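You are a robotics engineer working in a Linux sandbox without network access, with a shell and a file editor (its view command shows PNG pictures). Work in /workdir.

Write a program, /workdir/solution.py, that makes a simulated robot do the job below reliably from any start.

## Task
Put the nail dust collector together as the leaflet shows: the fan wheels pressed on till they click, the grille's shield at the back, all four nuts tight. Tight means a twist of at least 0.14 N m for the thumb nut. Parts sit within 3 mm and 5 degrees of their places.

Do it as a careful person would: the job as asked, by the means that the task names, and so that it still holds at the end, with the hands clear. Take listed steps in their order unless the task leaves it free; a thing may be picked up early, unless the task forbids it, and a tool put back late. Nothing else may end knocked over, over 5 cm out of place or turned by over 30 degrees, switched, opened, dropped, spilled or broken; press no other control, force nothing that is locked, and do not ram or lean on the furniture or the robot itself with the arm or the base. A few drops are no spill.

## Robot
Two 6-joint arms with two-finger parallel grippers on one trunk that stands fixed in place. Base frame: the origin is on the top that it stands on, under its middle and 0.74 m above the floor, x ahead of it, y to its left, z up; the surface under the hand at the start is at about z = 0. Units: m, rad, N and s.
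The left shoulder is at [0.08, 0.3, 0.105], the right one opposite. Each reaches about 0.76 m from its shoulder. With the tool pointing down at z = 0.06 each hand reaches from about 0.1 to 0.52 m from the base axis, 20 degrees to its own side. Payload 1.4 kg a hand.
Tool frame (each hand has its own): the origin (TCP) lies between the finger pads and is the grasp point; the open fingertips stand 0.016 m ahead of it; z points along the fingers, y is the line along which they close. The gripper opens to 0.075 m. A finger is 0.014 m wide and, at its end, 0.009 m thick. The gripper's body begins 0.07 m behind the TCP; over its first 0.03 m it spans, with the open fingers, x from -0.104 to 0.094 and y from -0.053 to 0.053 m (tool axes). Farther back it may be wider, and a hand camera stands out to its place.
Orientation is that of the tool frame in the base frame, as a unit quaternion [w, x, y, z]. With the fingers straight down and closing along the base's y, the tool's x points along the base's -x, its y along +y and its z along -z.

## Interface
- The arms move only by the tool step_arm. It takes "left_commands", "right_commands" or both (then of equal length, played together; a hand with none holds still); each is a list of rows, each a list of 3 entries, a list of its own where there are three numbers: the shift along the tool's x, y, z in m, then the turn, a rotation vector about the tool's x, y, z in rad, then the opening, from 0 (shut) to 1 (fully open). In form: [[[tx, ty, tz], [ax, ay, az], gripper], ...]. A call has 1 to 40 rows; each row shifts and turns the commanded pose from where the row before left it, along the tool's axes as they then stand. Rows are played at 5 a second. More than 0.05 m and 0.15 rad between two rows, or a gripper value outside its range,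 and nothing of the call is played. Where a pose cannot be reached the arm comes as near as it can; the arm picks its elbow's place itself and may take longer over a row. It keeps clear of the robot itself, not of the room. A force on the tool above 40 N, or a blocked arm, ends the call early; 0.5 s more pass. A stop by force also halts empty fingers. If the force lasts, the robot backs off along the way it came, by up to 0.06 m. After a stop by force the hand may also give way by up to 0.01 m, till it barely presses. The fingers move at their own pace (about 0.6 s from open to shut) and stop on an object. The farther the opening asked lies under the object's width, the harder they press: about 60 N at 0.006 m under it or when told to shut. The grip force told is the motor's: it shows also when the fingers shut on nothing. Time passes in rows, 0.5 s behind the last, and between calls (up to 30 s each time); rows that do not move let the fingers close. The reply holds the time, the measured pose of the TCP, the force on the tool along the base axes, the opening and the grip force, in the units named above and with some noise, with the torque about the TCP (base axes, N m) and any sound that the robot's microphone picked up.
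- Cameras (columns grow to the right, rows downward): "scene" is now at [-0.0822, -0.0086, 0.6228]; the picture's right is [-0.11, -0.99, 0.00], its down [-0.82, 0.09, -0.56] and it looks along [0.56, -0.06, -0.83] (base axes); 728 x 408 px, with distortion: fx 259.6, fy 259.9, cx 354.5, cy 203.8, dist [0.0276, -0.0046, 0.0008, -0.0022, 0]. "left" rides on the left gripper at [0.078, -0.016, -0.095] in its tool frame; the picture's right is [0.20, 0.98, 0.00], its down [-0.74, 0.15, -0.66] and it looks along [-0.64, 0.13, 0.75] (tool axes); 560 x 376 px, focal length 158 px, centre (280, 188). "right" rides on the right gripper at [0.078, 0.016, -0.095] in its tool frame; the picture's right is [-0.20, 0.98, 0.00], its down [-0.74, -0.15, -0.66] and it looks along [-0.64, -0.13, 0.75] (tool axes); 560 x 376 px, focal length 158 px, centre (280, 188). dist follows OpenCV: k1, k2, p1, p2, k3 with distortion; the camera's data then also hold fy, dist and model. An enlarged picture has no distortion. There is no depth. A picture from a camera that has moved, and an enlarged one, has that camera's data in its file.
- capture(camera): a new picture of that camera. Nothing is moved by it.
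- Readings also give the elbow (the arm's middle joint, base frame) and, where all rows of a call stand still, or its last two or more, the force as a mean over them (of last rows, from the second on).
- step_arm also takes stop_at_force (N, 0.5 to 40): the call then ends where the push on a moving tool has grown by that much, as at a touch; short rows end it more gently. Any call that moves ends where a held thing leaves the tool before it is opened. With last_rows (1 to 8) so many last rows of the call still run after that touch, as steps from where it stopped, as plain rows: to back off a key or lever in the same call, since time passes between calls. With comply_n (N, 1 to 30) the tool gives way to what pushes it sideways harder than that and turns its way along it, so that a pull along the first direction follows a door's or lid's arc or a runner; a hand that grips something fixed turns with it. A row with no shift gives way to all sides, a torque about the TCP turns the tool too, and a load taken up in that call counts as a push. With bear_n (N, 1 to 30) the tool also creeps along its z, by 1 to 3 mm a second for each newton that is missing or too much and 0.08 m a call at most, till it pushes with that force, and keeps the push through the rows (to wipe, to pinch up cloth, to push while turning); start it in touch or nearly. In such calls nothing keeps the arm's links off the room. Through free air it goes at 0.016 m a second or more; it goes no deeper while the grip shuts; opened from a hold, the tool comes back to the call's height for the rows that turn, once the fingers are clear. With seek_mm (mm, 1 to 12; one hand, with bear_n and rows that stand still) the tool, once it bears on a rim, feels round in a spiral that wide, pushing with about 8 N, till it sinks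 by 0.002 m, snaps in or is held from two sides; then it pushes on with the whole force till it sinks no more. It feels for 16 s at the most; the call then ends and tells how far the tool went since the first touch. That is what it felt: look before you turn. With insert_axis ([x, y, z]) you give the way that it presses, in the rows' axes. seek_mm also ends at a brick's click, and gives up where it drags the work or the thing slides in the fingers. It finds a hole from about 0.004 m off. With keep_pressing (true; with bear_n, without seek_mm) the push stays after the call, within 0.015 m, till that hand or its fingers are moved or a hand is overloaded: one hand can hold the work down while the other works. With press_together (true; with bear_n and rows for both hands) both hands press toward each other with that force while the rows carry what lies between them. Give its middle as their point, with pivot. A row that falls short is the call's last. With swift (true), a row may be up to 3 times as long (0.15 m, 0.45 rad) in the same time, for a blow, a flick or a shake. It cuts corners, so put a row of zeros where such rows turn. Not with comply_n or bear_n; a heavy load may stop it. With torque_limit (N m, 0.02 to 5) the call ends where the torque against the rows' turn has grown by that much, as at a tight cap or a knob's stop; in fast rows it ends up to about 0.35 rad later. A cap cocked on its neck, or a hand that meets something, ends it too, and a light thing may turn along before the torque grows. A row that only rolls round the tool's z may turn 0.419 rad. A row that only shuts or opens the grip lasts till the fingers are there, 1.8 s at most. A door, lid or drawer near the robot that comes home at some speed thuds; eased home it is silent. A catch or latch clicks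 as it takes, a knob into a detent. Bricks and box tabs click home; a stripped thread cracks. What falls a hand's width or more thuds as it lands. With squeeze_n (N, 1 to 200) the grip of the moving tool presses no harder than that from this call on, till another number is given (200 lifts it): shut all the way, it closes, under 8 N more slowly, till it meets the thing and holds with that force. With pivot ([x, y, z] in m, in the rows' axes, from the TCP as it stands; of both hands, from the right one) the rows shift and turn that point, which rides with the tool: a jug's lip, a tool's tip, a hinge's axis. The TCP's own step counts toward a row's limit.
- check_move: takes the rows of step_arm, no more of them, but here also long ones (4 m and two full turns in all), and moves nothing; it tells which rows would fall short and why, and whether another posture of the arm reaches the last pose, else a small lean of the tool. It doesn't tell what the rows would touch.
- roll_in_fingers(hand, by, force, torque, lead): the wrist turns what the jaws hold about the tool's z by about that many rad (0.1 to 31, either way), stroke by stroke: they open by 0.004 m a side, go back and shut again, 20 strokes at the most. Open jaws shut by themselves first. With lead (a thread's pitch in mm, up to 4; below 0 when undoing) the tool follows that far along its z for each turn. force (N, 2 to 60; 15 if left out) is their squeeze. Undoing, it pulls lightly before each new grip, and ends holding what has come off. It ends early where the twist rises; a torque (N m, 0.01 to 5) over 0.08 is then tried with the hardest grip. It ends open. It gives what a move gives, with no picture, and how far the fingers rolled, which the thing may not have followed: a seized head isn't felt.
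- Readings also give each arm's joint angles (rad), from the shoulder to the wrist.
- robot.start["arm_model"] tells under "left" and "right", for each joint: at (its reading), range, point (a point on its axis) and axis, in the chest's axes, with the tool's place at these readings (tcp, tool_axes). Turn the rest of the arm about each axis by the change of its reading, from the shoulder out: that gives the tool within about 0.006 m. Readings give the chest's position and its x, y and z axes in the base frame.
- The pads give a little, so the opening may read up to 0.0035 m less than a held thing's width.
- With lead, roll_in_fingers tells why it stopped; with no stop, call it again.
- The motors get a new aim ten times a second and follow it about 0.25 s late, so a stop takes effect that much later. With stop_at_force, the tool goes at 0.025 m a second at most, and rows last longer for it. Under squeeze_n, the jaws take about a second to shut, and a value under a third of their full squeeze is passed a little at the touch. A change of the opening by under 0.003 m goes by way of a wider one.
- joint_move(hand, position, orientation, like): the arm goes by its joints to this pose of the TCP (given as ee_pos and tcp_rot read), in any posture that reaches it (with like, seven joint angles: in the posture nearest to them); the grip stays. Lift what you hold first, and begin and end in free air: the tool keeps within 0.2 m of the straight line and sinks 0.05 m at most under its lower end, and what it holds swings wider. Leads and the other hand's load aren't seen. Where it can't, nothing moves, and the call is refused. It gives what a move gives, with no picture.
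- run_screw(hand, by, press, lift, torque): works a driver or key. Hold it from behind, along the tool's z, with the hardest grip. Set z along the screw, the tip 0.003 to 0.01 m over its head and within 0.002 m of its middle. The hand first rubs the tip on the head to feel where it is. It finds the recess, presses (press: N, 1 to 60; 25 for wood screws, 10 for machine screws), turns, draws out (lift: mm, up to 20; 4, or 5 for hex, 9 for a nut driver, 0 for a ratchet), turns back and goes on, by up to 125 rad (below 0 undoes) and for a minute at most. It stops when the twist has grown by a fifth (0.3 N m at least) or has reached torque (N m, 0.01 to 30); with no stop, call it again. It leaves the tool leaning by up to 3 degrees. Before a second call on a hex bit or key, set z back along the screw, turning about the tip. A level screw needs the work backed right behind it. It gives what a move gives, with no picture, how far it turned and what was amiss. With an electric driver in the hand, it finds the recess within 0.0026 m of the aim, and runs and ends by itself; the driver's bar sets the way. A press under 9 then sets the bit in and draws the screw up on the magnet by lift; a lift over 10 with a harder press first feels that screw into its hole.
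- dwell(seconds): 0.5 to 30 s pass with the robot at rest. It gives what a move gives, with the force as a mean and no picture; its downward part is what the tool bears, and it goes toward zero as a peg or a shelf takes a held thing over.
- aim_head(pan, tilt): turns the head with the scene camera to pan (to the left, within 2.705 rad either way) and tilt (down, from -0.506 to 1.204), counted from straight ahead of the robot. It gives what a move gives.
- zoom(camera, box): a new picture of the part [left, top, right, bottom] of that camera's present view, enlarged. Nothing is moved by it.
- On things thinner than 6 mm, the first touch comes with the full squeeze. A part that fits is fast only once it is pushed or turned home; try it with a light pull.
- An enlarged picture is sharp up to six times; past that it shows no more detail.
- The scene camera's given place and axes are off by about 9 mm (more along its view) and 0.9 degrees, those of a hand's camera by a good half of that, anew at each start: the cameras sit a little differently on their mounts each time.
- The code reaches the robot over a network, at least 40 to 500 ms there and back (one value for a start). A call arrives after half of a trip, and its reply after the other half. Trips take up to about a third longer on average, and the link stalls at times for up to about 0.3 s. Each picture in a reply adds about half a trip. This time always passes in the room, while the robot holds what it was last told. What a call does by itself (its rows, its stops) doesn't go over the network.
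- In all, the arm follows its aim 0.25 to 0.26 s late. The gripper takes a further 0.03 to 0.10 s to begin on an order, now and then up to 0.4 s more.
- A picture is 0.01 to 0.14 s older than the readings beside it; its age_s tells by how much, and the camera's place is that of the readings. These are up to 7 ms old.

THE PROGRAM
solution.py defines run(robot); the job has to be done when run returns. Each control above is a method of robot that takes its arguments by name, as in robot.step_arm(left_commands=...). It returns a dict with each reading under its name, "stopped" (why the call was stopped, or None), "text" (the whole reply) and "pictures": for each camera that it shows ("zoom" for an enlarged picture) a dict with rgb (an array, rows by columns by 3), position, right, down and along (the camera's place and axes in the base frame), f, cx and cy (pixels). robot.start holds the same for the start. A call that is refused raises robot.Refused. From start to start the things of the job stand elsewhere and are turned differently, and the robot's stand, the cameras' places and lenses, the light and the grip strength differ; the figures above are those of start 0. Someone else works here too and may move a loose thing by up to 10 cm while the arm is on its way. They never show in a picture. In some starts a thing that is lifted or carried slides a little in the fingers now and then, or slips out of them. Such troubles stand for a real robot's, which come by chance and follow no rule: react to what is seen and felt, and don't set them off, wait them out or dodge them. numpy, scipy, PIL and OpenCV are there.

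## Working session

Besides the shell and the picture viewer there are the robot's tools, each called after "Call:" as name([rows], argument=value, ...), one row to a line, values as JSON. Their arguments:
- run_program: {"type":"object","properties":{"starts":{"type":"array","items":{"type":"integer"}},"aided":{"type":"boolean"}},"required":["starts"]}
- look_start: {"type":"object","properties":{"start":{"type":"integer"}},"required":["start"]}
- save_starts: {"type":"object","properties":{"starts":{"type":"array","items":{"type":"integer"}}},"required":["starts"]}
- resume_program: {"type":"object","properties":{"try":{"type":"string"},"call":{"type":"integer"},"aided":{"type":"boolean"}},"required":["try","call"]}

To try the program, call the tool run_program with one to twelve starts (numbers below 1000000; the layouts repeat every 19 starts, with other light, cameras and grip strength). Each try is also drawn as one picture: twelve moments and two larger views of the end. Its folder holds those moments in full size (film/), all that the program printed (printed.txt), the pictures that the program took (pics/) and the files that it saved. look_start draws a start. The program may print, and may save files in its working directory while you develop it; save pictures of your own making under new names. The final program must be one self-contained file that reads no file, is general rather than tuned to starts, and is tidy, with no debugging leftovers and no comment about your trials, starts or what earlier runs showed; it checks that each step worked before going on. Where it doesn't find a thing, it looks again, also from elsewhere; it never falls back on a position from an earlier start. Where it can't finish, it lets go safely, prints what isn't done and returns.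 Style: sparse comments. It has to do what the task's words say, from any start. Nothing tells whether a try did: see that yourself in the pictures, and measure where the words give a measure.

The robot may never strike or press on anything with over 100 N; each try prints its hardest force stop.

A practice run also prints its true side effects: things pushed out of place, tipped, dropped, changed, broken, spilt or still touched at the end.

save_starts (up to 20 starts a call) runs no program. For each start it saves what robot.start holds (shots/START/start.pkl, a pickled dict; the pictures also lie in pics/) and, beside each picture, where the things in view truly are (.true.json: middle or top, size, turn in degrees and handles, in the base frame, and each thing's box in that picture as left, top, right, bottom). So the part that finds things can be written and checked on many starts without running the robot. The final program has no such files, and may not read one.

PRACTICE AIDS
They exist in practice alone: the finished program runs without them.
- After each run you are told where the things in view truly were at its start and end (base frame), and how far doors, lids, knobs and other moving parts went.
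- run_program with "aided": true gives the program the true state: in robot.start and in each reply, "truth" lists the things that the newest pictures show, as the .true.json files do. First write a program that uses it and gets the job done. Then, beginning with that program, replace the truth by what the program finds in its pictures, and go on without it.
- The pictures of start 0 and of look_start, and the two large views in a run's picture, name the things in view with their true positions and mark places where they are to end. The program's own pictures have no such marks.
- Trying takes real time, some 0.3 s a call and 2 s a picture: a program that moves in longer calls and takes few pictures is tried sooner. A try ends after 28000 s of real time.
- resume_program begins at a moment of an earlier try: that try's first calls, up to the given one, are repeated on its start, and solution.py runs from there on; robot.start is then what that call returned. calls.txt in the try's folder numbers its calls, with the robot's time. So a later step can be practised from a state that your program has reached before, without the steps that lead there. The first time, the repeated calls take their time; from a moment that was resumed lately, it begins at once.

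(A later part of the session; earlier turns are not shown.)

```bash
cd /workdir; cat src/s6_calib.py src/s7_spot.py
```

```text
# ---------------------------------------------------------------- calibration on the case

DOWN = np.diag([-1., 1, -1])


def locate(view, shape, T, spread, span, others=(), enough=.6, rounds=2):
    """Searches span pixels round T (camera frame); returns the best pose, its quality and its information."""
    spread, random = np.asarray(spread, float), np.random.default_rng(0)
    best = T, 0., np.zeros((6, 6))
    for count in (0, 8, 24, 24)[:rounds + 1]:
        guesses = [(T, best[0])[i % 2] @ twist(random.normal(size=6) * spread * 1.2) for i in range(count)] or [T]
        starts = sorted((s for guess in guesses for s in view.search(shape, guess, span, others)), key=lambda s: -s[0])
        for _, start in starts[:2 + count // 8]:
            result = view.fit(shape, start, spread, (8, 5, 3, 2.5), others)
            if best[1] < result[1] < enough:
                result = max(result, view.fit(shape, result[0], spread, (10, 6, 4, 2.5), others), key=lambda r: r[1])
            best = max(best, result, key=lambda r: r[1])
            if best[1] > enough:
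                return best
    return best


class Calibration:
    """Joint offsets (6), camera mount (6) and wrist flex (1), from views of the case standing on the table."""
    SPREAD = np.r_[[1.3 * DEG] * 6, [4 * MM] * 3, [.7 * DEG] * 3, .2 * DEG]

    def __init__(self, arm):
        self.arm = arm
        self.x = np.zeros(13)
        self.stands, self.sights = [], []

    def new_stand(self, T):
        self.stands.append(T)
        self.solve()

    def slopes(self, q, stand):
        tool, points, axes = chain(q)
        seen = inv(tool @ self.arm.mount) @ self.stands[stand]
        J = np.zeros((6, 13 + 3 * len(self.stands)))
        J[:, :6] = -adjoint(inv(self.stands[stand])) @ np.c_[np.cross(points, axes), axes].T
        J[:, 6:12] = -adjoint(inv(seen))
        J[:, 12] = J[:, 3] * np.cos(q[1:4].sum() - np.pi / 2) * np.sin(q[4])
        J[[0, 1, 5], 13 + 3 * stand + np.arange(3)] = 1
        noise = J[:, :6] @ J[:, :6].T * (.08 * DEG) ** 2 + np.diag(np.repeat([.3 * MM, .12 * DEG], 3) ** 2)
        return seen, J, noise

    def solve(self):
        arm = self.arm
        prior = np.r_[self.SPREAD, [.025, .025, .06] * len(self.stands)] ** -2
        for _ in range(4):
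            H, b = np.diag(prior), prior * np.r_[self.x, np.zeros(3 * len(self.stands))]
            for reading, stand, T, covariance in self.sights:
                seen, J, noise = self.slopes(reading + arm.error(reading), stand)
                miss, weight = untwist(inv(T) @ seen), np.linalg.inv(noise + covariance)
                weight /= 1 + miss @ weight @ miss / 40 * (len(self.sights) > 2)
                H, b = H + J.T @ weight @ J, b + J.T @ weight @ miss
            step = -np.linalg.solve(H, b)
            self.x += step[:13]
            self.stands = [T @ flat(*d) for T, d in zip(self.stands, step[13:].reshape(-1, 3))]
            arm.offset, arm.mount, arm.flex = self.x[:6].copy(), CAMERA @ twist(self.x[6:12]), .4 * DEG + self.x[12]
        self.covariance = np.linalg.inv(H)

    def expect(self, q):
        seen, J, noise = self.slopes(q, len(self.stands) - 1)
        return seen, np.sqrt(np.diag(J @ self.covariance @ J.T + noise))

    def gain(self, q):
        _, J, noise = self.slopes(q, len(self.stands) - 1)
        return np.linalg.slogdet(np.eye(6) + np.linalg.solve(noise, J @ self.covariance @ J.T))[1]

    def add(self, view, others):
        seen, spread = self.expect(self.arm.q)
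        span = np.clip(2.5 * spread[:2].max() * view.f / seen[2, 3], 5, 45)
        T, quality, information = locate(view, SHAPES['case'], seen, spread * 1.5 + np.repeat([MM, .3 * DEG], 3), span, others)
        if quality > .6:
            covariance = np.linalg.inv(information + np.eye(6))
            self.sights.append((self.arm.reading, len(self.stands) - 1, T, covariance))
            self.solve()
        return quality


# ---------------------------------------------------------------- spotting parts by colour and silhouette

SKINS = dict(SHAPES, filter=Shape(*[(x, 0, 3, 84, 8.8) for x in (-38, 38)], *[(0, y, 79, 3, 8.8) for y in (-40.5, 40.5)],
                                  (0, 0, 6.2, 40.3, 20.3)))
TABLE_MIDDLE = np.array([.38, -.28])
WOOD = np.array([.15, .21])
MERIT = dict(case=.3, grille=.4, rest=.22, guard=.42, filter=.2, wheel=.25, motor=.2, nut=.21)


def ramp(x, low, high):
    return np.clip((x - low) / (high - low), 0, 1)


def disc(radius):
    return cv2.getStructuringElement(cv2.MORPH_ELLIPSE, (2 * int(radius) + 1,) * 2)


def evidence(kind, warm, yellow, dark):
    """How much each pixel looks like the part, from log(R/G), log(G/B) and its darkness against the table."""
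    gold = ramp(yellow - warm, .2, .4) * ramp(warm, 0, .1)
    black = ramp(dark, .2, .65) * ramp(-yellow, -.3, -.15) * ramp(warm, -.35, -.2)
    return {
        'case': lambda: ramp(-yellow - warm, -.3, -.16) * ramp(warm, -.25, -.15) * ramp(yellow, -.2, -.1),
        'motor': lambda: np.maximum(gold, black),
        'gold': lambda: gold,
        'wheel': lambda: ramp(-warm - yellow, .1, .5) * ramp(-yellow, .05, .25),
        'guard': lambda: ramp(dark, .15, .6) * ramp(-yellow, -.35, -.15) * ramp(warm, -.2, -.1),
        'filter': lambda: ramp(-warm, .08, .28) * ramp(yellow, -.2, 0),
        'grille': lambda: ramp(warm - .35 * yellow, .14, .25) * ramp(yellow, -.05, .07),
        'nut': lambda: black,
        'rest': lambda: np.maximum(ramp(warm - yellow, .15, .35) * ramp(-yellow, -.12, -.02), .6 * black),
    }[kind]().astype(np.float32)


def hulls(shape, T):
    circle = np.linspace(0, 2 * np.pi, 20, endpoint=False)
    for p in shape.prisms:
        ring = (np.c_[np.cos(circle), np.sin(circle)] * p[2] if len(p) == 4
                else np.array([[1, 1], [1, -1], [-1, -1], [-1, 1]]) * p[2:4]) / 2 + p[:2]
        yield move(T, np.vstack([np.c_[ring, np.full(len(ring), z)] for z in (0, p[-1])]))


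def top_view(view, centre, half, cell, level):
    """The picture laid out on a level plane: places, which of them are seen, and their tints against the wood."""
    xy = np.asarray(centre) + cell * np.stack(np.mgrid[-half:half + 1, -half:half + 1], -1)
    X = move(inv(view.T), np.dstack([xy, np.full(xy.shape[:2], level)]))
    u = view.project(X)
    known = view.shows(u, 0) & (X[..., 2] > .02)
    warm, yellow, light = np.moveaxis(view.sample(view.tints, u), 2, 0)
    wood = known & (np.abs(yellow - warm - .05) < .1) & (np.abs(warm - WOOD[0]) < .13)
    if wood.sum() < 100:
        return xy, known, warm, yellow, np.percentile(view.tints[..., 2], 70) - light
    size = 2 * int(.06 / cell) + 1
    share = cv2.blur(wood.astype(np.float32), (size, size))
    local = (cv2.blur(light * wood, (size, size)) + .03 * np.median(light[wood])) / (share + .03)
    return xy, known, warm + WOOD[0] - np.median(warm[wood]), yellow + WOOD[1] - np.median(yellow[wood]), local - light


def spot(view, kind, centre, radius, floor=0., count=6, yaws=None):
    """Likely places of an upright part within radius of centre, as (score, pose), the best first."""
    shape, eye = SKINS[kind], view.T[:3, 3]
    cell = np.clip(shape.half.max() / 30, .0015, .005)
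    level = floor + shape.prisms[0][-1] * .6
    pad = int((np.hypot(*shape.half) + shape.top + .012) / cell)
    xy, known, *tints = top_view(view, centre, int(radius / cell) + pad, cell, level)
    E = evidence(kind, *tints)
    if kind in ('guard', 'grille', 'wheel'):
        E = cv2.morphologyEx(E * known, cv2.MORPH_CLOSE, disc(3 if kind == 'wheel' else 1))
    E = (E * known).astype(np.float32)
    if yaws is None:
        yaws = [0] if shape.round else np.arange(0, 360 if kind in ('case', 'grille') else 180, 5) * DEG
    scores = []
    for yaw in yaws:
        inside = np.zeros((2 * pad + 1,) * 2, np.uint8)
        for P in hulls(shape, flat(*centre, yaw, floor)):
            cast = eye[:2] + (P[:, :2] - eye[:2]) * (eye[2] - level) / np.maximum(eye[2] - P[:, 2:], .01)
            corners = ((cast - centre) / cell + pad)[:, ::-1] * 16
            cv2.fillConvexPoly(inside, cv2.convexHull(corners.astype(np.int32)), 1, shift=4)
        around = cv2.dilate(inside, disc(4)) - inside
        template = inside / inside.sum() - around / max(around.sum(), 1) * (2 if kind in ('nut', 'motor') else 1)
        scores.append(cv2.matchTemplate(E, template.astype(np.float32), cv2.TM_CCORR))
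    best, turn = np.max(scores, 0), np.argmax(scores, 0)
    xy = xy[pad:-pad, pad:-pad]
    best[np.linalg.norm(xy - centre, axis=2) > radius] = 0
    if kind in ('motor', 'nut'):
        gold = cv2.blur(evidence('gold', *tints) * known, (19, 19))[pad:-pad, pad:-pad]
        best *= ramp(gold, .01, .08) if kind == 'motor' else ramp(-gold, -.15, -.05)
    found = []
    while len(found) < count and best.max() > .15:
        i = np.unravel_index(best.argmax(), best.shape)
        found.append((float(best[i]), flat(*xy[i], yaws[turn[i]], floor)))
        best[np.linalg.norm(xy - xy[i], axis=2) < 1.6 * shape.half.min()] = 0
    return found


def mosaic(tiles, f=1080):
    size = (np.array([1.3, 1.08]) * f).astype(int)
    rgb = np.zeros((size[1], size[0], 3), np.uint8)
    for tile in tiles:
        k = f / tile['f']
        shift = size / 2 - .5 - k * (np.array([tile['cx'], tile['cy']]) - .5)
        cv2.warpAffine(tile['rgb'], np.c_[k * np.eye(2), shift], size.tolist(), rgb, borderMode=cv2.BORDER_TRANSPARENT)
    return View(dict(tiles[0], rgb=rgb, f=f, cx=size[0] / 2, cy=size[1] / 2))


def cover_robot(view, q):
    joints, ball = chain(q)[1], unit(np.random.default_rng(0).normal(size=(60, 3)))
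    links = (([*FOOT, 0], joints[1], .04), (joints[1], joints[2], .045), (joints[2], joints[3], .055), (0 * UP, .3 * UP, .045))
    plate = [(FOOT[0] + x, FOOT[1] + y, 0) for x in (-.042, .042) for y in (-.105, .105)]
    for points in [np.vstack([a + ball * radius, b + ball * radius]) for a, b, radius in links] + [plate]:
        X = move(inv(view.T), points)
        if np.sum(X[:, 2] > .02) > 2:
            view.cover(X[X[:, 2] > .02])


def find(view, kind, centre, radius, others=(), count=1, slack=1.):
    """Up to count parts on the table near a place, by colour and then by their edges, as (merit, pose)."""
    shape, camera, found = SHAPES[kind], inv(view.T), []
    others = [(t.shape, camera @ t.T) for t in others]
    spread = np.r_[.008, .008, np.array([.002, .004, .004]) * slack, .001 if shape.round else .06]
    candidates = spot(view, kind, centre, radius, count=count + 2)
    for score, T in candidates:
        if score < .65 * candidates[:count][-1][0]:
            break
        guesses = [T]
        if shape.top > .025 and not shape.round:
            yaws = yaw_of(T) + np.arange(-12, 13, 2) * DEG
            guesses = [G for flip in ((0,) if kind == 'rest' else (0, np.pi))
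                       for _, G in spot(view, kind, T[:2, 3], .08, count=1, yaws=yaws + flip)] or guesses
        span = np.clip(shape.half.max() / 4, .008, .03) * view.f / (camera @ T)[2, 3]
        fits = [locate(view, shape, camera @ G, spread, span, others, rounds=1 - shape.round) for G in guesses]
        T, quality, _ = max(fits, key=lambda fit: fit[1])
        if .25 < quality < .6 and not shape.round:
            again = locate(view, shape, camera @ levelled(view.T @ T), spread, span, others)
            T, quality = again[:2] if again[1] > quality else (T, quality)
        found.append((score * quality, view.T @ T))
    best = []
    for merit, T in sorted(found, key=lambda f: -f[0]):
        if merit > MERIT[kind] and all(apart(T, other) > 1.6 * shape.half.min() for _, other in best):
            best.append((merit, T))
    return best[:count]


def find_leaflet(view, facing):
    """The leaning board whose outline matches best, among those that face a point."""
    corners = np.array([(-208, -91, 2), (208, -91, 2), (208, 55, 265), (-208, 55, 265), (-208, -91, 2)]) * MM
    P = np.vstack([np.linspace(a, b, n + 2)[1:-1] for a, b, n in zip(corners, corners[1:], (16, 12, 14, 14))])
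    along = np.repeat(unit(np.diff(corners, axis=0)), (16, 12, 14, 14), 0)
    camera, centre = inv(view.T), polar(.33, -1.05)
    best = 0, flat(*centre, np.arctan2(*(centre - facing)[::-1]) - np.pi / 2)
    for radius, step, turn, fine in ((.15, .005, 45, 2), (.012, .002, 3, .5)):
        T, grid = best[1], np.arange(-radius, radius, step)
        shifts = np.stack(np.meshgrid(grid, grid, 0), -1).reshape(-1, 1, 3)
        for yaw in np.arange(-turn, turn, fine) * DEG:
            guess = T @ flat(0, 0, yaw)
            X = move(camera @ guess, P) + shifts @ view.T[:3, :3]
            u = view.project(X)
            normal = unit(view.project(X + along @ (camera @ guess)[:3, :3].T * MM) - u)[..., ::-1] * [-1, 1]
            score = np.where(view.shows(u), view.strength(u, normal), .2).mean(1)
            if score.max() > best[0]:
                best = score.max(), pose(shifts[score.argmax(), 0]) @ guess
    return best[1]


def find_table(view, things):
    """The outline of the wooden top, kept a little inside its edges."""
    cell = .005
    xy, known, warm, yellow, dark = top_view(view, TABLE_MIDDLE, 130, cell, 0.)
    wood = known & (cv2.blur(yellow - warm, (3, 3)) < .12) & (warm + yellow > .15) & (dark < .6)
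    wood = cv2.morphologyEx(wood.astype(np.uint8), cv2.MORPH_OPEN, disc(4))
    count, labels, sizes, _ = cv2.connectedComponentsWithStats(cv2.erode(wood, disc(2)))
    points = [xy[labels == 1 + sizes[1:, cv2.CC_STAT_AREA].argmax()]] if count > 1 else []
    points += [footprint(t.shape, t.T, -.005) for t in things] + [[FOOT, (0, 0)]]
    return cv2.convexHull(np.vstack(points).astype(np.float32))[:, 0]
```

```bash
cd /workdir; cat src/s8_plan.py
```

```text
# ---------------------------------------------------------------- grasps and places

TIP = .016
# Width between the pads, the point that they take (y, z), and the ways they may close.
HOLDS = {
    'case': (10.4, (-18.6, 52), (0, 180)),
    'motor': (32, (0, 15.5), range(0, 360, 15)),
    'wheel': (23.3, (0, 13), range(0, 360, 15)),
    'guard': (5.2, (0, 12), (90, 270)),
    'filter': (6.2, (0, 15.5), (90, 270)),
    'grille': (3.2, (51.4, 12), (0, 180)),
    'nut': (21.5, (0, 9), range(0, 360, 15)),
    'rest': (44, (0, 20), (0, 180)),
}
# Places in the case, and how far above its place a part first meets the case.
SEATS = {
    'motor': ([(x, y, 7.7) for x, y in WELLS], 8.7),
    'wheel': ([(x, y, 28) for x, y in WELLS], 7.7),
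    'guard': ([(0, 29.5, 41.4)], 23.4),
    'filter': ([(-44, 29.5, 44.2), (44, 29.5, 44.2)], 20.6),
    'grille': ([(0, 29.5, 64.8)], 16.2),
    'nut': ([(x, y, 67.8) for x, y in STUDS], 13.2),
    'rest': ([(0, -57, 42)], 5),
}
# Where the fingertips may press to drag a part.
PRESS = {
    'motor': [(0, 0, 27.5)],
    'wheel': [(0, 0, 16)],
    'guard': [(x, 0, 2.8) for x in (-60, -35, 35, 60)],
    'filter': [(-22, 0, 8.8), (22, 0, 8.8)],
    'grille': [(x, 0, 3) for x in (-70, 0, 70)],
    'nut': [(0, 0, 16.4)],
    'rest': [(x, 0, 35) for x in (-60, -30, 0, 30, 60)],
}


def width_of(kind):
    return HOLDS[kind][0] * MM


def turns_of(kind):
    """The turns about its upright axis that leave a part looking the same."""
    if SHAPES[kind].round:
        return [flat(0, 0, a * DEG) for a in range(0, 360, 15)]
    return [np.eye(4)] if kind in ('case', 'grille') else [np.eye(4), flat(0, 0, np.pi)]


def hold(kind, yaw, tilt):
    """The tool's pose in the part's frame."""
    y, z = np.array(HOLDS[kind][1]) * MM
    return flat(0, y, yaw, z) @ pose(R=DOWN @ rot([0, tilt, 0])) @ pose([0, 0, .005 - TIP])


def strain(q):
    """Grows as the joints near their limits."""
    room = np.minimum(q - Q_LOW, Q_HIGH - q) / [.3, .3, .5, .15, .3, .3]
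    return (np.maximum(1 - room, 0) ** 2).sum() * 2 + .15 * abs(q[5])


class Room:
    """Judges tool poses against the things that stand around."""

    def __init__(self, things, fixed, gap, margin=.004):
        self.tight, self.wide = Relief(things, fixed, margin), Relief(things, fixed, margin + .008)
        self.hand = hand_points(gap)
        self.sightline = np.linspace([0, 0, TIP], CAMERA[:3, 3], 12)

    def cost(self, T):
        q = ik(T)
        if q is None:
            return np.inf
        P = arm_points(q, self.hand)[0]
        P[:, 2] -= .08 * np.maximum(np.linalg.norm(P - T[:3, 3], axis=1) - .04, 0)
        if self.tight.clearance(P) < 0:
            return np.inf
        return strain(q) + (self.wide.clearance(P) < 0) + 2 * (self.tight.clearance(move(T, self.sightline)) < 0)


def ranked_holds(kind, T, room, most=40):
    """Feasible holds as (cost, tool pose in the part's frame), the cheapest first."""
    options = []
    for tilt in sorted(range(-most, most + 1, 8), key=abs):
        if options and min(o[0] for o in options) < abs(tilt) / 8 - 2:
            break
        holds = [hold(kind, yaw * DEG, tilt * DEG) for yaw in HOLDS[kind][2]]
        options += [(cost + abs(tilt) / 8, G) for G in holds for cost in [room.cost(T @ G)] if cost < np.inf]
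    return sorted(options, key=lambda o: o[0])


def best_turn(kind, place, G, room):
    """The cost and pose of the easiest way to set a part, held by G, at a place."""
    return min([(room.cost(place @ turn @ G), place @ turn) for turn in turns_of(kind)], key=lambda o: o[0])


def above(q, height):
    for _ in range(4):
        q = shifted(q, UP * height / 4)
    return q


def dip(q, depth):
    """The turn of the shoulder alone that lowers the tool by depth; the other joints then stay stuck where they are."""
    return SHOULDER * depth / max(reach_of(fk(q)) - .02, .1)


def lookouts(target, relief, distance, seed=0):
    """Postures from which the hand camera sees a point, as (cost, posture)."""
    random, hand, found = np.random.default_rng(seed), hand_points(OPEN), []
    facing = rot([0, 0, np.arctan2(*(target[:2] - FOOT)[::-1])])
    for side, lean, roll, u, v, far in random.uniform([-.7, -1.35, -1.9, -1, -.8, .85], [.7, .2, 1.9, 1, -.3, 1.25], (2500, 6)):
        R = facing @ rot([side, lean, 0]) @ DOWN @ rot([0, 0, roll])
        ray = CAMERA[:3, :3] @ unit([u, v, 1])
        slant = np.arccos(-R[2] @ ray)
        q = ik(pose(target - R @ (ray * far * distance + CAMERA[:3, 3]), R)) if slant < 1.05 else None
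        if q is None or relief.clearance(arm_points(q, hand)[0]) < .035:
            continue
        hidden = relief.clearance(target - np.outer(np.linspace(.25, 1, 10), R @ ray * distance)) < 0
        found.append((2 * slant ** 2 + u * u + 8 * (v + .5) ** 2 + 3 * hidden + strain(q) / 3, q))
        if len(found) == 70:
            break
    return found


def footprint(shape, T, margin=0.):
    if shape.round:
        a = np.linspace(0, 2 * np.pi, 12, endpoint=False)
        ring = np.c_[np.cos(a), np.sin(a)] * (shape.half + margin)
    else:
        ring = np.array([[1, 1], [1, -1], [-1, -1], [-1, 1]]) * (shape.half + margin)
    return move(T, np.c_[ring, np.zeros(len(ring))])[:, :2].astype(np.float32)


def overlap(a, b):
    return cv2.intersectConvexConvex(a / MM, b / MM)[0]


def inside(hull, points):
    return all(cv2.pointPolygonTest(hull, (float(x), float(y)), False) >= 0 for x, y in points)


def case_places(case, others, fixed, table):
    """Places for the case with every stud in easy reach, and the parts in the way of each; the best first."""
    options = []
    prints = [footprint(t.shape, t.T) for t in others]
    blocked = Relief([], fixed, .03)
    for reach in (.27, .29, .31, .33, .35):
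        for bearing in np.arange(0, 56, 5) * DEG:
            for flip in (0, np.pi):
                for skewed in (0, -12, 12, -24, 24):
                    T = flat(*polar(reach, bearing), bearing + np.pi / 2 + flip + skewed * DEG)
                    far = max(reach_of(T @ pose([x * MM, y * MM, 0])) for x, y in STUDS)
                    if far > .37 or not inside(table, footprint(case.shape, T)) or blocked.at(move(T, case.shape.sole)).any():
                        continue
                    area = footprint(case.shape, T, .022)
                    clash = [t for t, p in zip(others, prints) if overlap(area, p) > 0]
                    cost = (sum({'nut': 1, 'motor': 1, 'wheel': 1.3}.get(t.kind, 20) for t in clash) + abs(skewed) / 30 + abs(reach - .33) * 15
                            + abs(wrap(yaw_of(T) - yaw_of(case.T))) + (flip > 0))
                    options.append((cost, T, clash))
    return sorted(options, key=lambda o: o[0])


def free_places(thing, others, fixed, table, keep_off=()):
    """Clear places on the table for a part as (cost, pose), the best first."""
    taken = (Relief(others, fixed).map > 0).astype(np.uint8)
    outside = np.ones_like(taken)
    cv2.fillConvexPoly(outside, Relief.cell(table)[:, ::-1].astype(np.int32), 0)
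    for area in keep_off:
        cv2.fillConvexPoly(taken, Relief.cell(area)[:, ::-1].astype(np.int32), 1)
    space = cv2.distanceTransform(1 - taken, cv2.DIST_L2, 3) * Relief.CELL
    space = np.minimum(space, cv2.distanceTransform(1 - outside, cv2.DIST_L2, 3) * Relief.CELL + .01) * (1 - outside)
    options = []
    for yaw in [0] if thing.shape.round else np.arange(0, 360, 20) * DEG:
        sole = thing.shape.sole[:, :2] @ rot([0, 0, yaw])[:2, :2].T
        for reach in np.arange(.19, .47, .02):
            for bearing in np.arange(-25, 112, 1.1 / reach) * DEG:
                xy = polar(reach, bearing)
                room = space[tuple(Relief.cell(sole + xy).T)].min()
                if room > .012:
                    options.append((.05 / min(room, .04) + 4 * np.linalg.norm(xy - thing.T[:2, 3])
                                    + 25 * max(abs(reach - .32) - .06, 0), xy, yaw))
    return [(cost, flat(*xy, yaw)) for cost, xy, yaw in sorted(options, key=lambda o: o[0])[:400]]


def plan_drag(thing, others, fixed, table):
    """The shift that best brings a far part to where it can be gripped."""
    relief = Relief(others, fixed, .008)
    room = Room(others, fixed, width_of(thing.kind) + .025, .008)
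    sole = move(thing.T, thing.shape.sole)
    options = []
    for turn in np.arange(-80, 81, 10) * DEG:
        way = -rot([0, 0, bearing_of(thing.T) + turn])[0] * [1, -1, 0]
        bumps = 0
        for length in np.arange(.02, .33, .02):
            T = pose(way * length) @ thing.T
            heights = relief.at(sole + way * length)
            if heights.max() > .045 or not inside(table, [T[:2, 3]]):
                break
            bumps += np.mean(heights > 0)
            holds = ranked_holds(thing.kind, T, room, 32) if reach_of(T) < .62 else []
            cost = holds[0][0] if holds else 8 + 40 * max(reach_of(T) - .45, 0)
            options.append((cost + 10 * length + 60 * bumps + 3 * (bumps > 0), way * length))
            if cost < 1:
                break
    return min(options, key=lambda o: o[0]) if options else (np.inf, None)


def plan_press(thing, step, room):
    """The pose from which the shut fingertips best press on a part to drag it."""
    facing, options = rot([0, 0, bearing_of(thing.T)]), []
    for point in np.array(PRESS[thing.kind]) * MM:
        touch = move(thing.T, point)
        for tilt in np.arange(0, 70, 5) * DEG:
            for roll in (1.5, -1.5, 0):
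                R = facing @ rot([0, -tilt, 0]) @ DOWN @ rot([0, 0, roll])
                T = pose(touch + (.001 + .009 * np.sin(tilt)) * UP - R[:, 2] * TIP, R)
                cost = room.cost(T) + room.cost(pose(step) @ T)
                options.append((cost + 2 * tilt + (roll == 0) + 20 * np.linalg.norm(touch[:2] - FOOT) + 60 * np.hypot(*point[:2]), T))
    cost, T = min(options, key=lambda o: o[0])
    return T if cost < np.inf else None
```

```bash
cd /workdir; cat src/s9_job.py
```

```text
# ---------------------------------------------------------------- the job

PARK = np.array([0, -.35, .85, .3, 1.57, 0])
GOOD = dict(case=.5, grille=.5, rest=.4, guard=.5, filter=.5, wheel=.5, motor=.5, nut=.5)
ORDER = [(kind, i) for kind in ('motor', 'wheel', 'guard', 'filter', 'grille', 'nut', 'rest')
         for i in range(len(SEATS[kind][0]))]


class Eyes:
    """What the robot knows of the table, and the moves that it makes to find out."""

    def __init__(self, robot):
        self.robot, self.arm = robot, Arm(robot)
        self.calibration = Calibration(self.arm)
        self.case = Thing('case', np.eye(4))
        self.things, self.seated = [], {}
        self.fixed, self.table, self.eye = robot_relief(), None, None
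        self.held, self.grip = None, None

    def others(self, *skip):
        return [t for t in self.things if t is not self.held and t not in skip]

    def loose(self, kind=None):
        return [t for t in self.others(self.case) if t.seat is None and kind in (None, t.kind)]

    def missing(self, kind):
        return len(SEATS[kind][0]) - sum(t.kind == kind for t in self.things)

    def set_case(self, T):
        self.case.T = levelled(T)
        for thing in self.seated.values():
            thing.T = self.case.T @ thing.seat

    def hand(self):
        points = hand_points(max(self.arm.gap, self.arm.opening))
        return points if self.held is None else np.vstack([points, move(inv(self.grip), self.held.shape.sole)])

    def travel(self, goal, pace=.03):
        """Goes to a posture, or as near above it as is safe for a fast move."""
        arm = self.arm
        path = plan_travel(arm.target, goal, self.hand(), Relief(self.others(), self.fixed, .012))
        if path is None:
            raise Trouble('no way leads there')
        if arm.adrift:
            arm.follow(path[:1])
            arm.resync()
        stopped = arm.follow(list(path), pace)
        if stopped:
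            raise Trouble(f'the arm was stopped: {stopped}')

    def occluders(self, view, thing, case=None):
        camera, case = inv(view.T), self.case.T if case is None else case
        near = [(t.shape, case if t is self.case else t.T if t.seat is None else case @ t.seat)
                for t in self.others(thing) if apart(t.T, view.T) < .35 or apart(t.T, thing.T) < .2]
        if self.held is not None and thing is not self.held:
            near.append((self.held.shape, self.arm.tool @ inv(self.grip)))
        return [(shape, camera @ T) for shape, T in near]

    def measure(self, thing, view, T=None, across=.008, depth=.0025, lean=.007, turn=.04):
        """A thing's pose in a hand camera picture, and how well it matches."""
        T = thing.T if T is None else T
        seen = inv(view.T) @ T
        spread = [across, across, depth, lean, lean, .001 if thing.shape.round else turn]
        span = np.clip(2 * across * view.f / max(seen[2, 3], .05), 5, 70)
        seen, quality, _ = locate(view, thing.shape, seen, spread, span, self.occluders(view, thing))
        note('measure', thing.kind, round(quality, 2), untwist(inv(T) @ view.T @ seen) / MMDEG, pic=(view, thing.shape, seen))
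        return view.T @ seen, quality

    def hide(self, view, things):
        for thing in things:
            for points in hulls(thing.shape, thing.T):
                X = move(inv(view.T), points)
                if X[:, 2].min() > .01:
                    view.cover(X)

    def survey(self, anchored=False):
        """Finds all loose parts with the scene camera; anchored, it trusts the case to be where it is known."""
        robot = self.robot
        if self.eye is None:
            self.arm.follow([PARK])
            robot.aim_head(pan=-.45, tilt=.95)
        else:
            self.travel(PARK)
        whole = robot.capture(camera='scene')['pictures']['scene']
        size = np.tile(whole['rgb'].shape[1::-1], 2)
        boxes = [np.array([x - .34, y - .19, x + .34, y + .19]) * whole['f'] + [whole['cx'], whole['cy']] * 2
                 for y in (-.36, 0, .36) for x in (-.32, .32)]
        view = mosaic([robot.zoom(camera='scene', box=np.clip(b, 0, size).tolist())['pictures']['zoom'] for b in boxes])
        first = self.eye is None
        view.T = view.T if first else self.eye
        cover_robot(view, self.arm.q)
        self.things = [self.case, *self.seated.values()]
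        T, quality = (None, 0) if first else self.measure(self.case, view, depth=.005, lean=.01)
        if quality < .55:
            anchored = False
            found = find(view, 'case', TABLE_MIDDLE, .5, slack=6 if first else 1)
            if not found:
                raise Trouble('the case is not in sight')
            T = found[0][1]
        if first or anchored:
            view.T = self.eye = (self.case.T if anchored else levelled(T)) @ inv(T) @ view.T
        if not anchored:
            self.set_case(T)
        if first:
            board = View(whole)
            board.T = view.T
            self.leaflet_seen = inv(view.T) @ find_leaflet(board, self.case.T[:2, 3])
        self.leaflet = Thing('leaflet', levelled(view.T @ self.leaflet_seen))
        self.fixed = Relief([self.leaflet], robot_relief()).map
        self.hide(view, [self.leaflet, *self.things])
        for kind in ('grille', 'rest', 'guard', 'filter', 'wheel', 'motor', 'nut'):
            if self.missing(kind) > 0:
                found = find(view, kind, TABLE_MIDDLE, .5, count=self.missing(kind))
                self.things += [Thing(kind, levelled(T)) for _, T in found]
                self.hide(view, self.loose(kind))
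                note('survey', kind, [(round(m, 2), *(T[:2, 3] / MM).round().tolist()) for m, T in found])
        if first or anchored and not self.seated:
            self.table = find_table(view, self.things)

    def calibrate(self, count):
        """Looks at the case from several sides to learn the arm's errors and the case's place."""
        arm, calibration, case = self.arm, self.calibration, self.case
        calibration.new_stand(case.T)
        relief, hand, random = Relief(self.others(), self.fixed, .03), hand_points(OPEN), np.random.default_rng(0)
        target, facing, postures = move(case.T, [0, .01, .04]), rot([0, 0, bearing_of(case.T)]), []
        for side, lean, roll, u, v, far in random.uniform([-.7, -1.1, -1.7, -.35, -.55, .18], [.7, 0, 1.7, .35, -.35, .27], (4000, 6)):
            R = facing @ rot([side, lean, 0]) @ DOWN @ rot([0, 0, roll])
            ray = CAMERA[:3, :3] @ unit([u, v, 1])
            q = ik(pose(target - R @ (ray * far + CAMERA[:3, 3]), R), -.06) if R[2] @ ray < -.65 else None
            if q is not None and len(postures) < 60 and relief.clearance(arm_points(q, hand)[0]) > .04:
                postures.append(q)
        failures = 0
        while count:
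            q = postures.pop(int(np.argmax([calibration.gain(q) - .15 * np.abs(q - arm.q).sum() for q in postures])))
            self.travel(q + RUN_UP)
            arm.follow([q], .01)
            view = arm.look()
            quality = calibration.add(view, self.occluders(view, case))
            note('calibrate', round(quality, 2), calibration.x[:6] / DEG, calibration.x[6:9] / MM, pic=(view, case.shape, inv(arm.tool @ arm.mount) @ calibration.stands[-1]))
            count, failures = count - (quality > .6), failures + (quality <= .6)
            if failures > 3 or not postures:
                raise Trouble('the case is not where it was')
        self.set_case(calibration.stands[-1])

    def look_at(self, target, distance, attempt=0):
        found = lookouts(target, Relief(self.others(), self.fixed, .015), distance, attempt)
        if not found:
            raise Trouble('no posture gives a view')
        self.travel(min(found, key=lambda o: o[0] + .1 * np.abs(o[1] - self.arm.q).sum())[1])

    def confirm(self, thing):
        """Measures a loose part from here; where someone has moved it, it is looked for round about."""
        T, quality = self.measure(thing, self.arm.look(thing.corners(), .02))
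        if quality < GOOD[thing.kind]:
            view = self.arm.look()
            self.hide(view, self.others(thing))
            found = find(view, thing.kind, thing.T[:2, 3], .13)
            note('refind', thing.kind, [(round(m, 2), *(T[:2, 3] / MM).round().tolist()) for m, T in found], pic=(view, thing.shape, inv(view.T) @ (found[0][1] if found else thing.T)))
            if not found:
                if thing is not self.case:
                    self.things.remove(thing)
                raise Trouble(f'the {thing.kind} is not where it was')
            T = found[0][1]
        if thing is self.case:
            self.set_case(T)
        thing.T = levelled(T)
        return T

    def search(self, kind):
        """Looks with the hand camera where the scene camera cannot, and then everywhere else."""
        behind = self.case.T[:2, 3] + unit(self.case.T[:2, 3] - self.eye[:2, 3]) * .15
        places = [polar(.12, -.3), behind] + [polar(r, b) for r, b in ((.2, 1.6), (.36, 1.2), (.3, .5), (.3, -.4), (.5, 0), (.6, -.35))]
        for place in places:
            try:
                self.look_at(np.r_[place, .01], .26)
            except Trouble:
                continue
            view = self.arm.look()
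            self.hide(view, [self.leaflet, *self.others()])
            cover_robot(view, self.arm.q)
            found = find(view, kind, place, .17, count=self.missing(kind))
            note('search', kind, place, [(round(m, 2), *(T[:2, 3] / MM).round().tolist()) for m, T in found], pic=(view, SHAPES[kind], inv(view.T) @ (found[0][1] if found else flat(*place))))
            self.things += [Thing(kind, levelled(T)) for _, T in found]
            if found:
                return
        raise Trouble(f'no {kind} is in sight')


class Hands(Eyes):
    """Picking up, putting down and dragging."""

    def room(self, thing, gap, margin=.004):
        return Room(self.others(thing), self.fixed, min(width_of(thing.kind) + gap, OPEN), margin)

    def holds(self, thing, place=None):
        """The holds that suit both the part where it lies and the place, the best first."""
        holds = ranked_holds(thing.kind, thing.T, self.room(thing, .022))
        if place is None:
            return holds
        room = self.seat_room(thing)
        costs = [(cost + best_turn(thing.kind, place, G, room)[0], G) for cost, G in holds[:24]]
        return sorted([o for o in costs if o[0] < np.inf], key=lambda o: o[0])

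    def pick(self, thing, G):
        """Returns False if the part was not where the hold was planned for."""
        arm, kind = self.arm, thing.kind
        planned = thing.T
        q = ik(planned @ G)
        arm.opening = min(width_of(kind) + .022, OPEN)
        self.travel(above(q, .04))
        T = self.confirm(thing)
        if thing.shape.round:
            T = flat(*T[:2, 3], yaw_of(planned), T[2, 3])
        T = levelled(T, np.clip(T[2, 3], -.005, .005))
        q = ik(T @ G, .02)
        if q is None or apart(T, planned) > .008 or abs(wrap(yaw_of(T) - yaw_of(planned))) > .12:
            return False
        lift = dip(q, .005)
        arm.follow([above(q, h) + RUN_UP for h in (.025, .015)], .015)
        miss = arm.settle(q - lift, tolerance=1.2 * MM)
        arm.play([arm.aim + lift * k for k in (.5, 1)])
        note('at grasp', kind, round(miss / MM, 1), untwist(inv(fk(q)) @ arm.tool) / MMDEG, arm.lag / DEG)
        arm.grip(0)
        offset = untwist(inv(T @ G) @ arm.tool) * [1, 0, 1, 0, 1, 0]
        note('grip', round(arm.gap / MM, 1), arm.reply['right_grip_force'], offset / MMDEG)
        self.held, self.grip = thing, G @ twist(offset)
        if not -.005 < arm.gap - width_of(kind) < .004:
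            self.release()
            raise Trouble(f'the fingers missed the {kind}')
        return True

    def check_held(self):
        if self.arm.gap < width_of(self.held.kind) - .005 or self.arm.gap < .0008:
            thing, self.held = self.held, None
            if thing is not self.case:
                self.things.remove(thing)
            raise Trouble(f'the {thing.kind} slipped out')

    def release(self, extra=.016, height=.035):
        thing, arm = self.held, self.arm
        thing.T = levelled(arm.tool @ inv(self.grip)) if thing.seat is None else self.case.T @ thing.seat
        arm.play([(arm.aim + arm.reading) / 2, arm.reading - arm.lag])
        arm.grip(min(width_of(thing.kind) + extra, OPEN))
        self.held = None
        arm.shift(UP * height)

    def put(self, T):
        arm = self.arm
        q = ik(T @ self.grip, .03)
        arm.shift(UP * .03)
        self.check_held()
        self.travel(above(q, .025))
        self.check_held()
        arm.follow([above(q, .012), q, above(q, -.006)], .008)
        note('put', untwist(inv(T) @ arm.tool @ inv(self.grip)) / MMDEG)
        self.release()

    def stow(self, thing, keep_off=()):
        """Takes a part to a clear place within easy reach."""
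        for _ in range(4):
            self.bring_near(thing)
            places = free_places(thing, self.others(thing), self.fixed, self.table, keep_off)
            room = self.room(thing, .018)
            options = []
            for cost, G in self.holds(thing)[:6]:
                for extra, place in places[:150:3]:
                    turns = turns_of(thing.kind)[::3] if thing.shape.round else [np.eye(4)]
                    options += [(cost + extra + room.cost(place @ turn @ G), G, place @ turn) for turn in turns]
                    if min(o[0] for o in options) < cost + extra + .5:
                        break
            cost, G, place = min(options, key=lambda o: o[0], default=(np.inf, None, None))
            if cost == np.inf:
                raise Trouble(f'there is no room for the {thing.kind}')
            note('stow', thing.kind, round(cost, 1), thing.T[:2, 3] / MM, place[:2, 3] / MM)
            if self.pick(thing, G):
                return self.put(place)
        raise Trouble(f'the {thing.kind} does not stay in place')

    def bring_near(self, thing):
        """Drags a part that cannot be gripped well where it lies, after clearing its way if need be."""
        for _ in range(7):
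            holds = self.holds(thing)
            now = holds[0][0] if holds else np.inf
            if now < 4.5 or holds and thing.shape.round:
                return
            cost, step = plan_drag(thing, self.others(thing), self.fixed, self.table)
            options = [(cost, None, step)]
            if cost > 5:
                for other in self.loose():
                    if other is not thing and reach_of(other.T) < reach_of(thing.T) and apart(other.T, thing.T) < .4:
                        cost, step = plan_drag(thing, self.others(thing, other), self.fixed, self.table)
                        holds = self.holds(other)
                        options.append((cost + 2 + (min(holds[0][0], 4) if holds else 4) / 2, other, step))
            cost, other, step = min(options, key=lambda o: o[0])
            note('bring', thing.kind, round(now, 1), [(round(c, 1), o and o.kind) for c, o, _ in options], step)
            if now < cost + 1:
                return
            if step is None:
                break
            if other is None:
                self.drag(thing, step)
            else:
                lane = np.vstack([footprint(thing.shape, T, .02) for T in (thing.T, pose(step) @ thing.T)])
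                self.stow(other, [cv2.convexHull(lane)[:, 0]])
        raise Trouble(f'the {thing.kind} is out of reach')

    def drag(self, thing, step):
        arm, planned = self.arm, thing.T
        room = Room(self.others(thing), self.fixed, 0)
        T = plan_press(thing, step, room)
        if T is None:
            raise Trouble(f'the {thing.kind} is out of reach')
        arm.opening = 0
        self.travel(above(ik(T), .035))
        seen = self.confirm(thing)
        q = ik(levelled(seen, seen[2, 3]) @ inv(planned) @ T, .03)
        if q is None or apart(seen, planned) > .012:
            return
        arm.follow([above(q, .012), q], .008)
        arm.play([arm.aim + lead(q, -7 * UP) * k for k in (.3, .6, 1, 1)])
        start = arm.tool[:3, 3]
        note('pressed', (start - fk(q)[:3, 3]) / MM)
        path, count = [], int(np.linalg.norm(step) / .01) + 1
        for _ in range(count):
            q = shifted(q, step / count)
            path.append(q + lead(q, 3 * unit(step) - 7 * UP))
        arm.follow(path, .008)
        moved = (arm.tool[:3, 3] - start) * [1, 1, 0]
        note('dragged', step / MM, moved / MM)
        arm.play([(arm.aim + arm.reading) / 2, arm.reading])
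        arm.shift(UP * .05, .015)
        thing.T = pose(moved) @ thing.T
        self.confirm(thing)

    def move_case(self):
        """Sets the case where the hand can come straight down on every stud."""
        arm, case = self.arm, self.case
        for _ in range(12):
            if max(reach_of(case.T @ pose([x * MM, y * MM, 0])) for x, y in STUDS) < .38:
                return
            holds = self.holds(case)
            for _, place, clash in case_places(case, self.loose(), self.fixed, self.table):
                room = Room(self.others(case, *clash), self.fixed, .03)
                options = [(cost + room.cost(place @ G), G) for cost, G in holds]
                cost, G = min(options, key=lambda o: o[0], default=(np.inf, None))
                if cost < np.inf:
                    break
            else:
                raise Trouble('there is no room for the case')
            note('case place', round(reach_of(place), 2), round(bearing_of(place) / DEG), round(yaw_of(place) / DEG), [t.kind for t in clash], round(cost, 1))
            if clash:
                for thing in sorted(clash, key=lambda t: -t.shape.half[0]):
                    self.stow(thing, [footprint(case.shape, place, .035)])
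                self.survey()
            elif self.pick(case, G):
                self.carry_case(place)
                self.calibrate(3)
                self.survey(anchored=True)
        raise Trouble('the case could not be brought near')

    def carry_case(self, place):
        arm, weight = self.arm, 9 * UP
        start, goal = arm.q, ik(place @ self.grip, .03)
        path = plan_travel(above(start, .02), above(goal, .02), self.hand(), Relief(self.others(), self.fixed, .008), .022)
        if path is None:
            self.release()
            raise Trouble('no way leads there')
        arm.play([arm.aim + lead(start, weight) * k for k in (.3, .6, 1)])
        arm.follow([q + lead(q, weight) for q in (start, *path)], .012)
        note('carried', untwist(inv(place) @ arm.tool @ inv(self.grip)) / MMDEG, arm.gap / MM)
        self.check_held()
        arm.follow([q + lead(q, weight * k) for q, k in ((above(goal, .02), 1), (above(goal, -.003), 1), (goal, 0))], .006)
        self.release()
        self.set_case(self.case.T)
```

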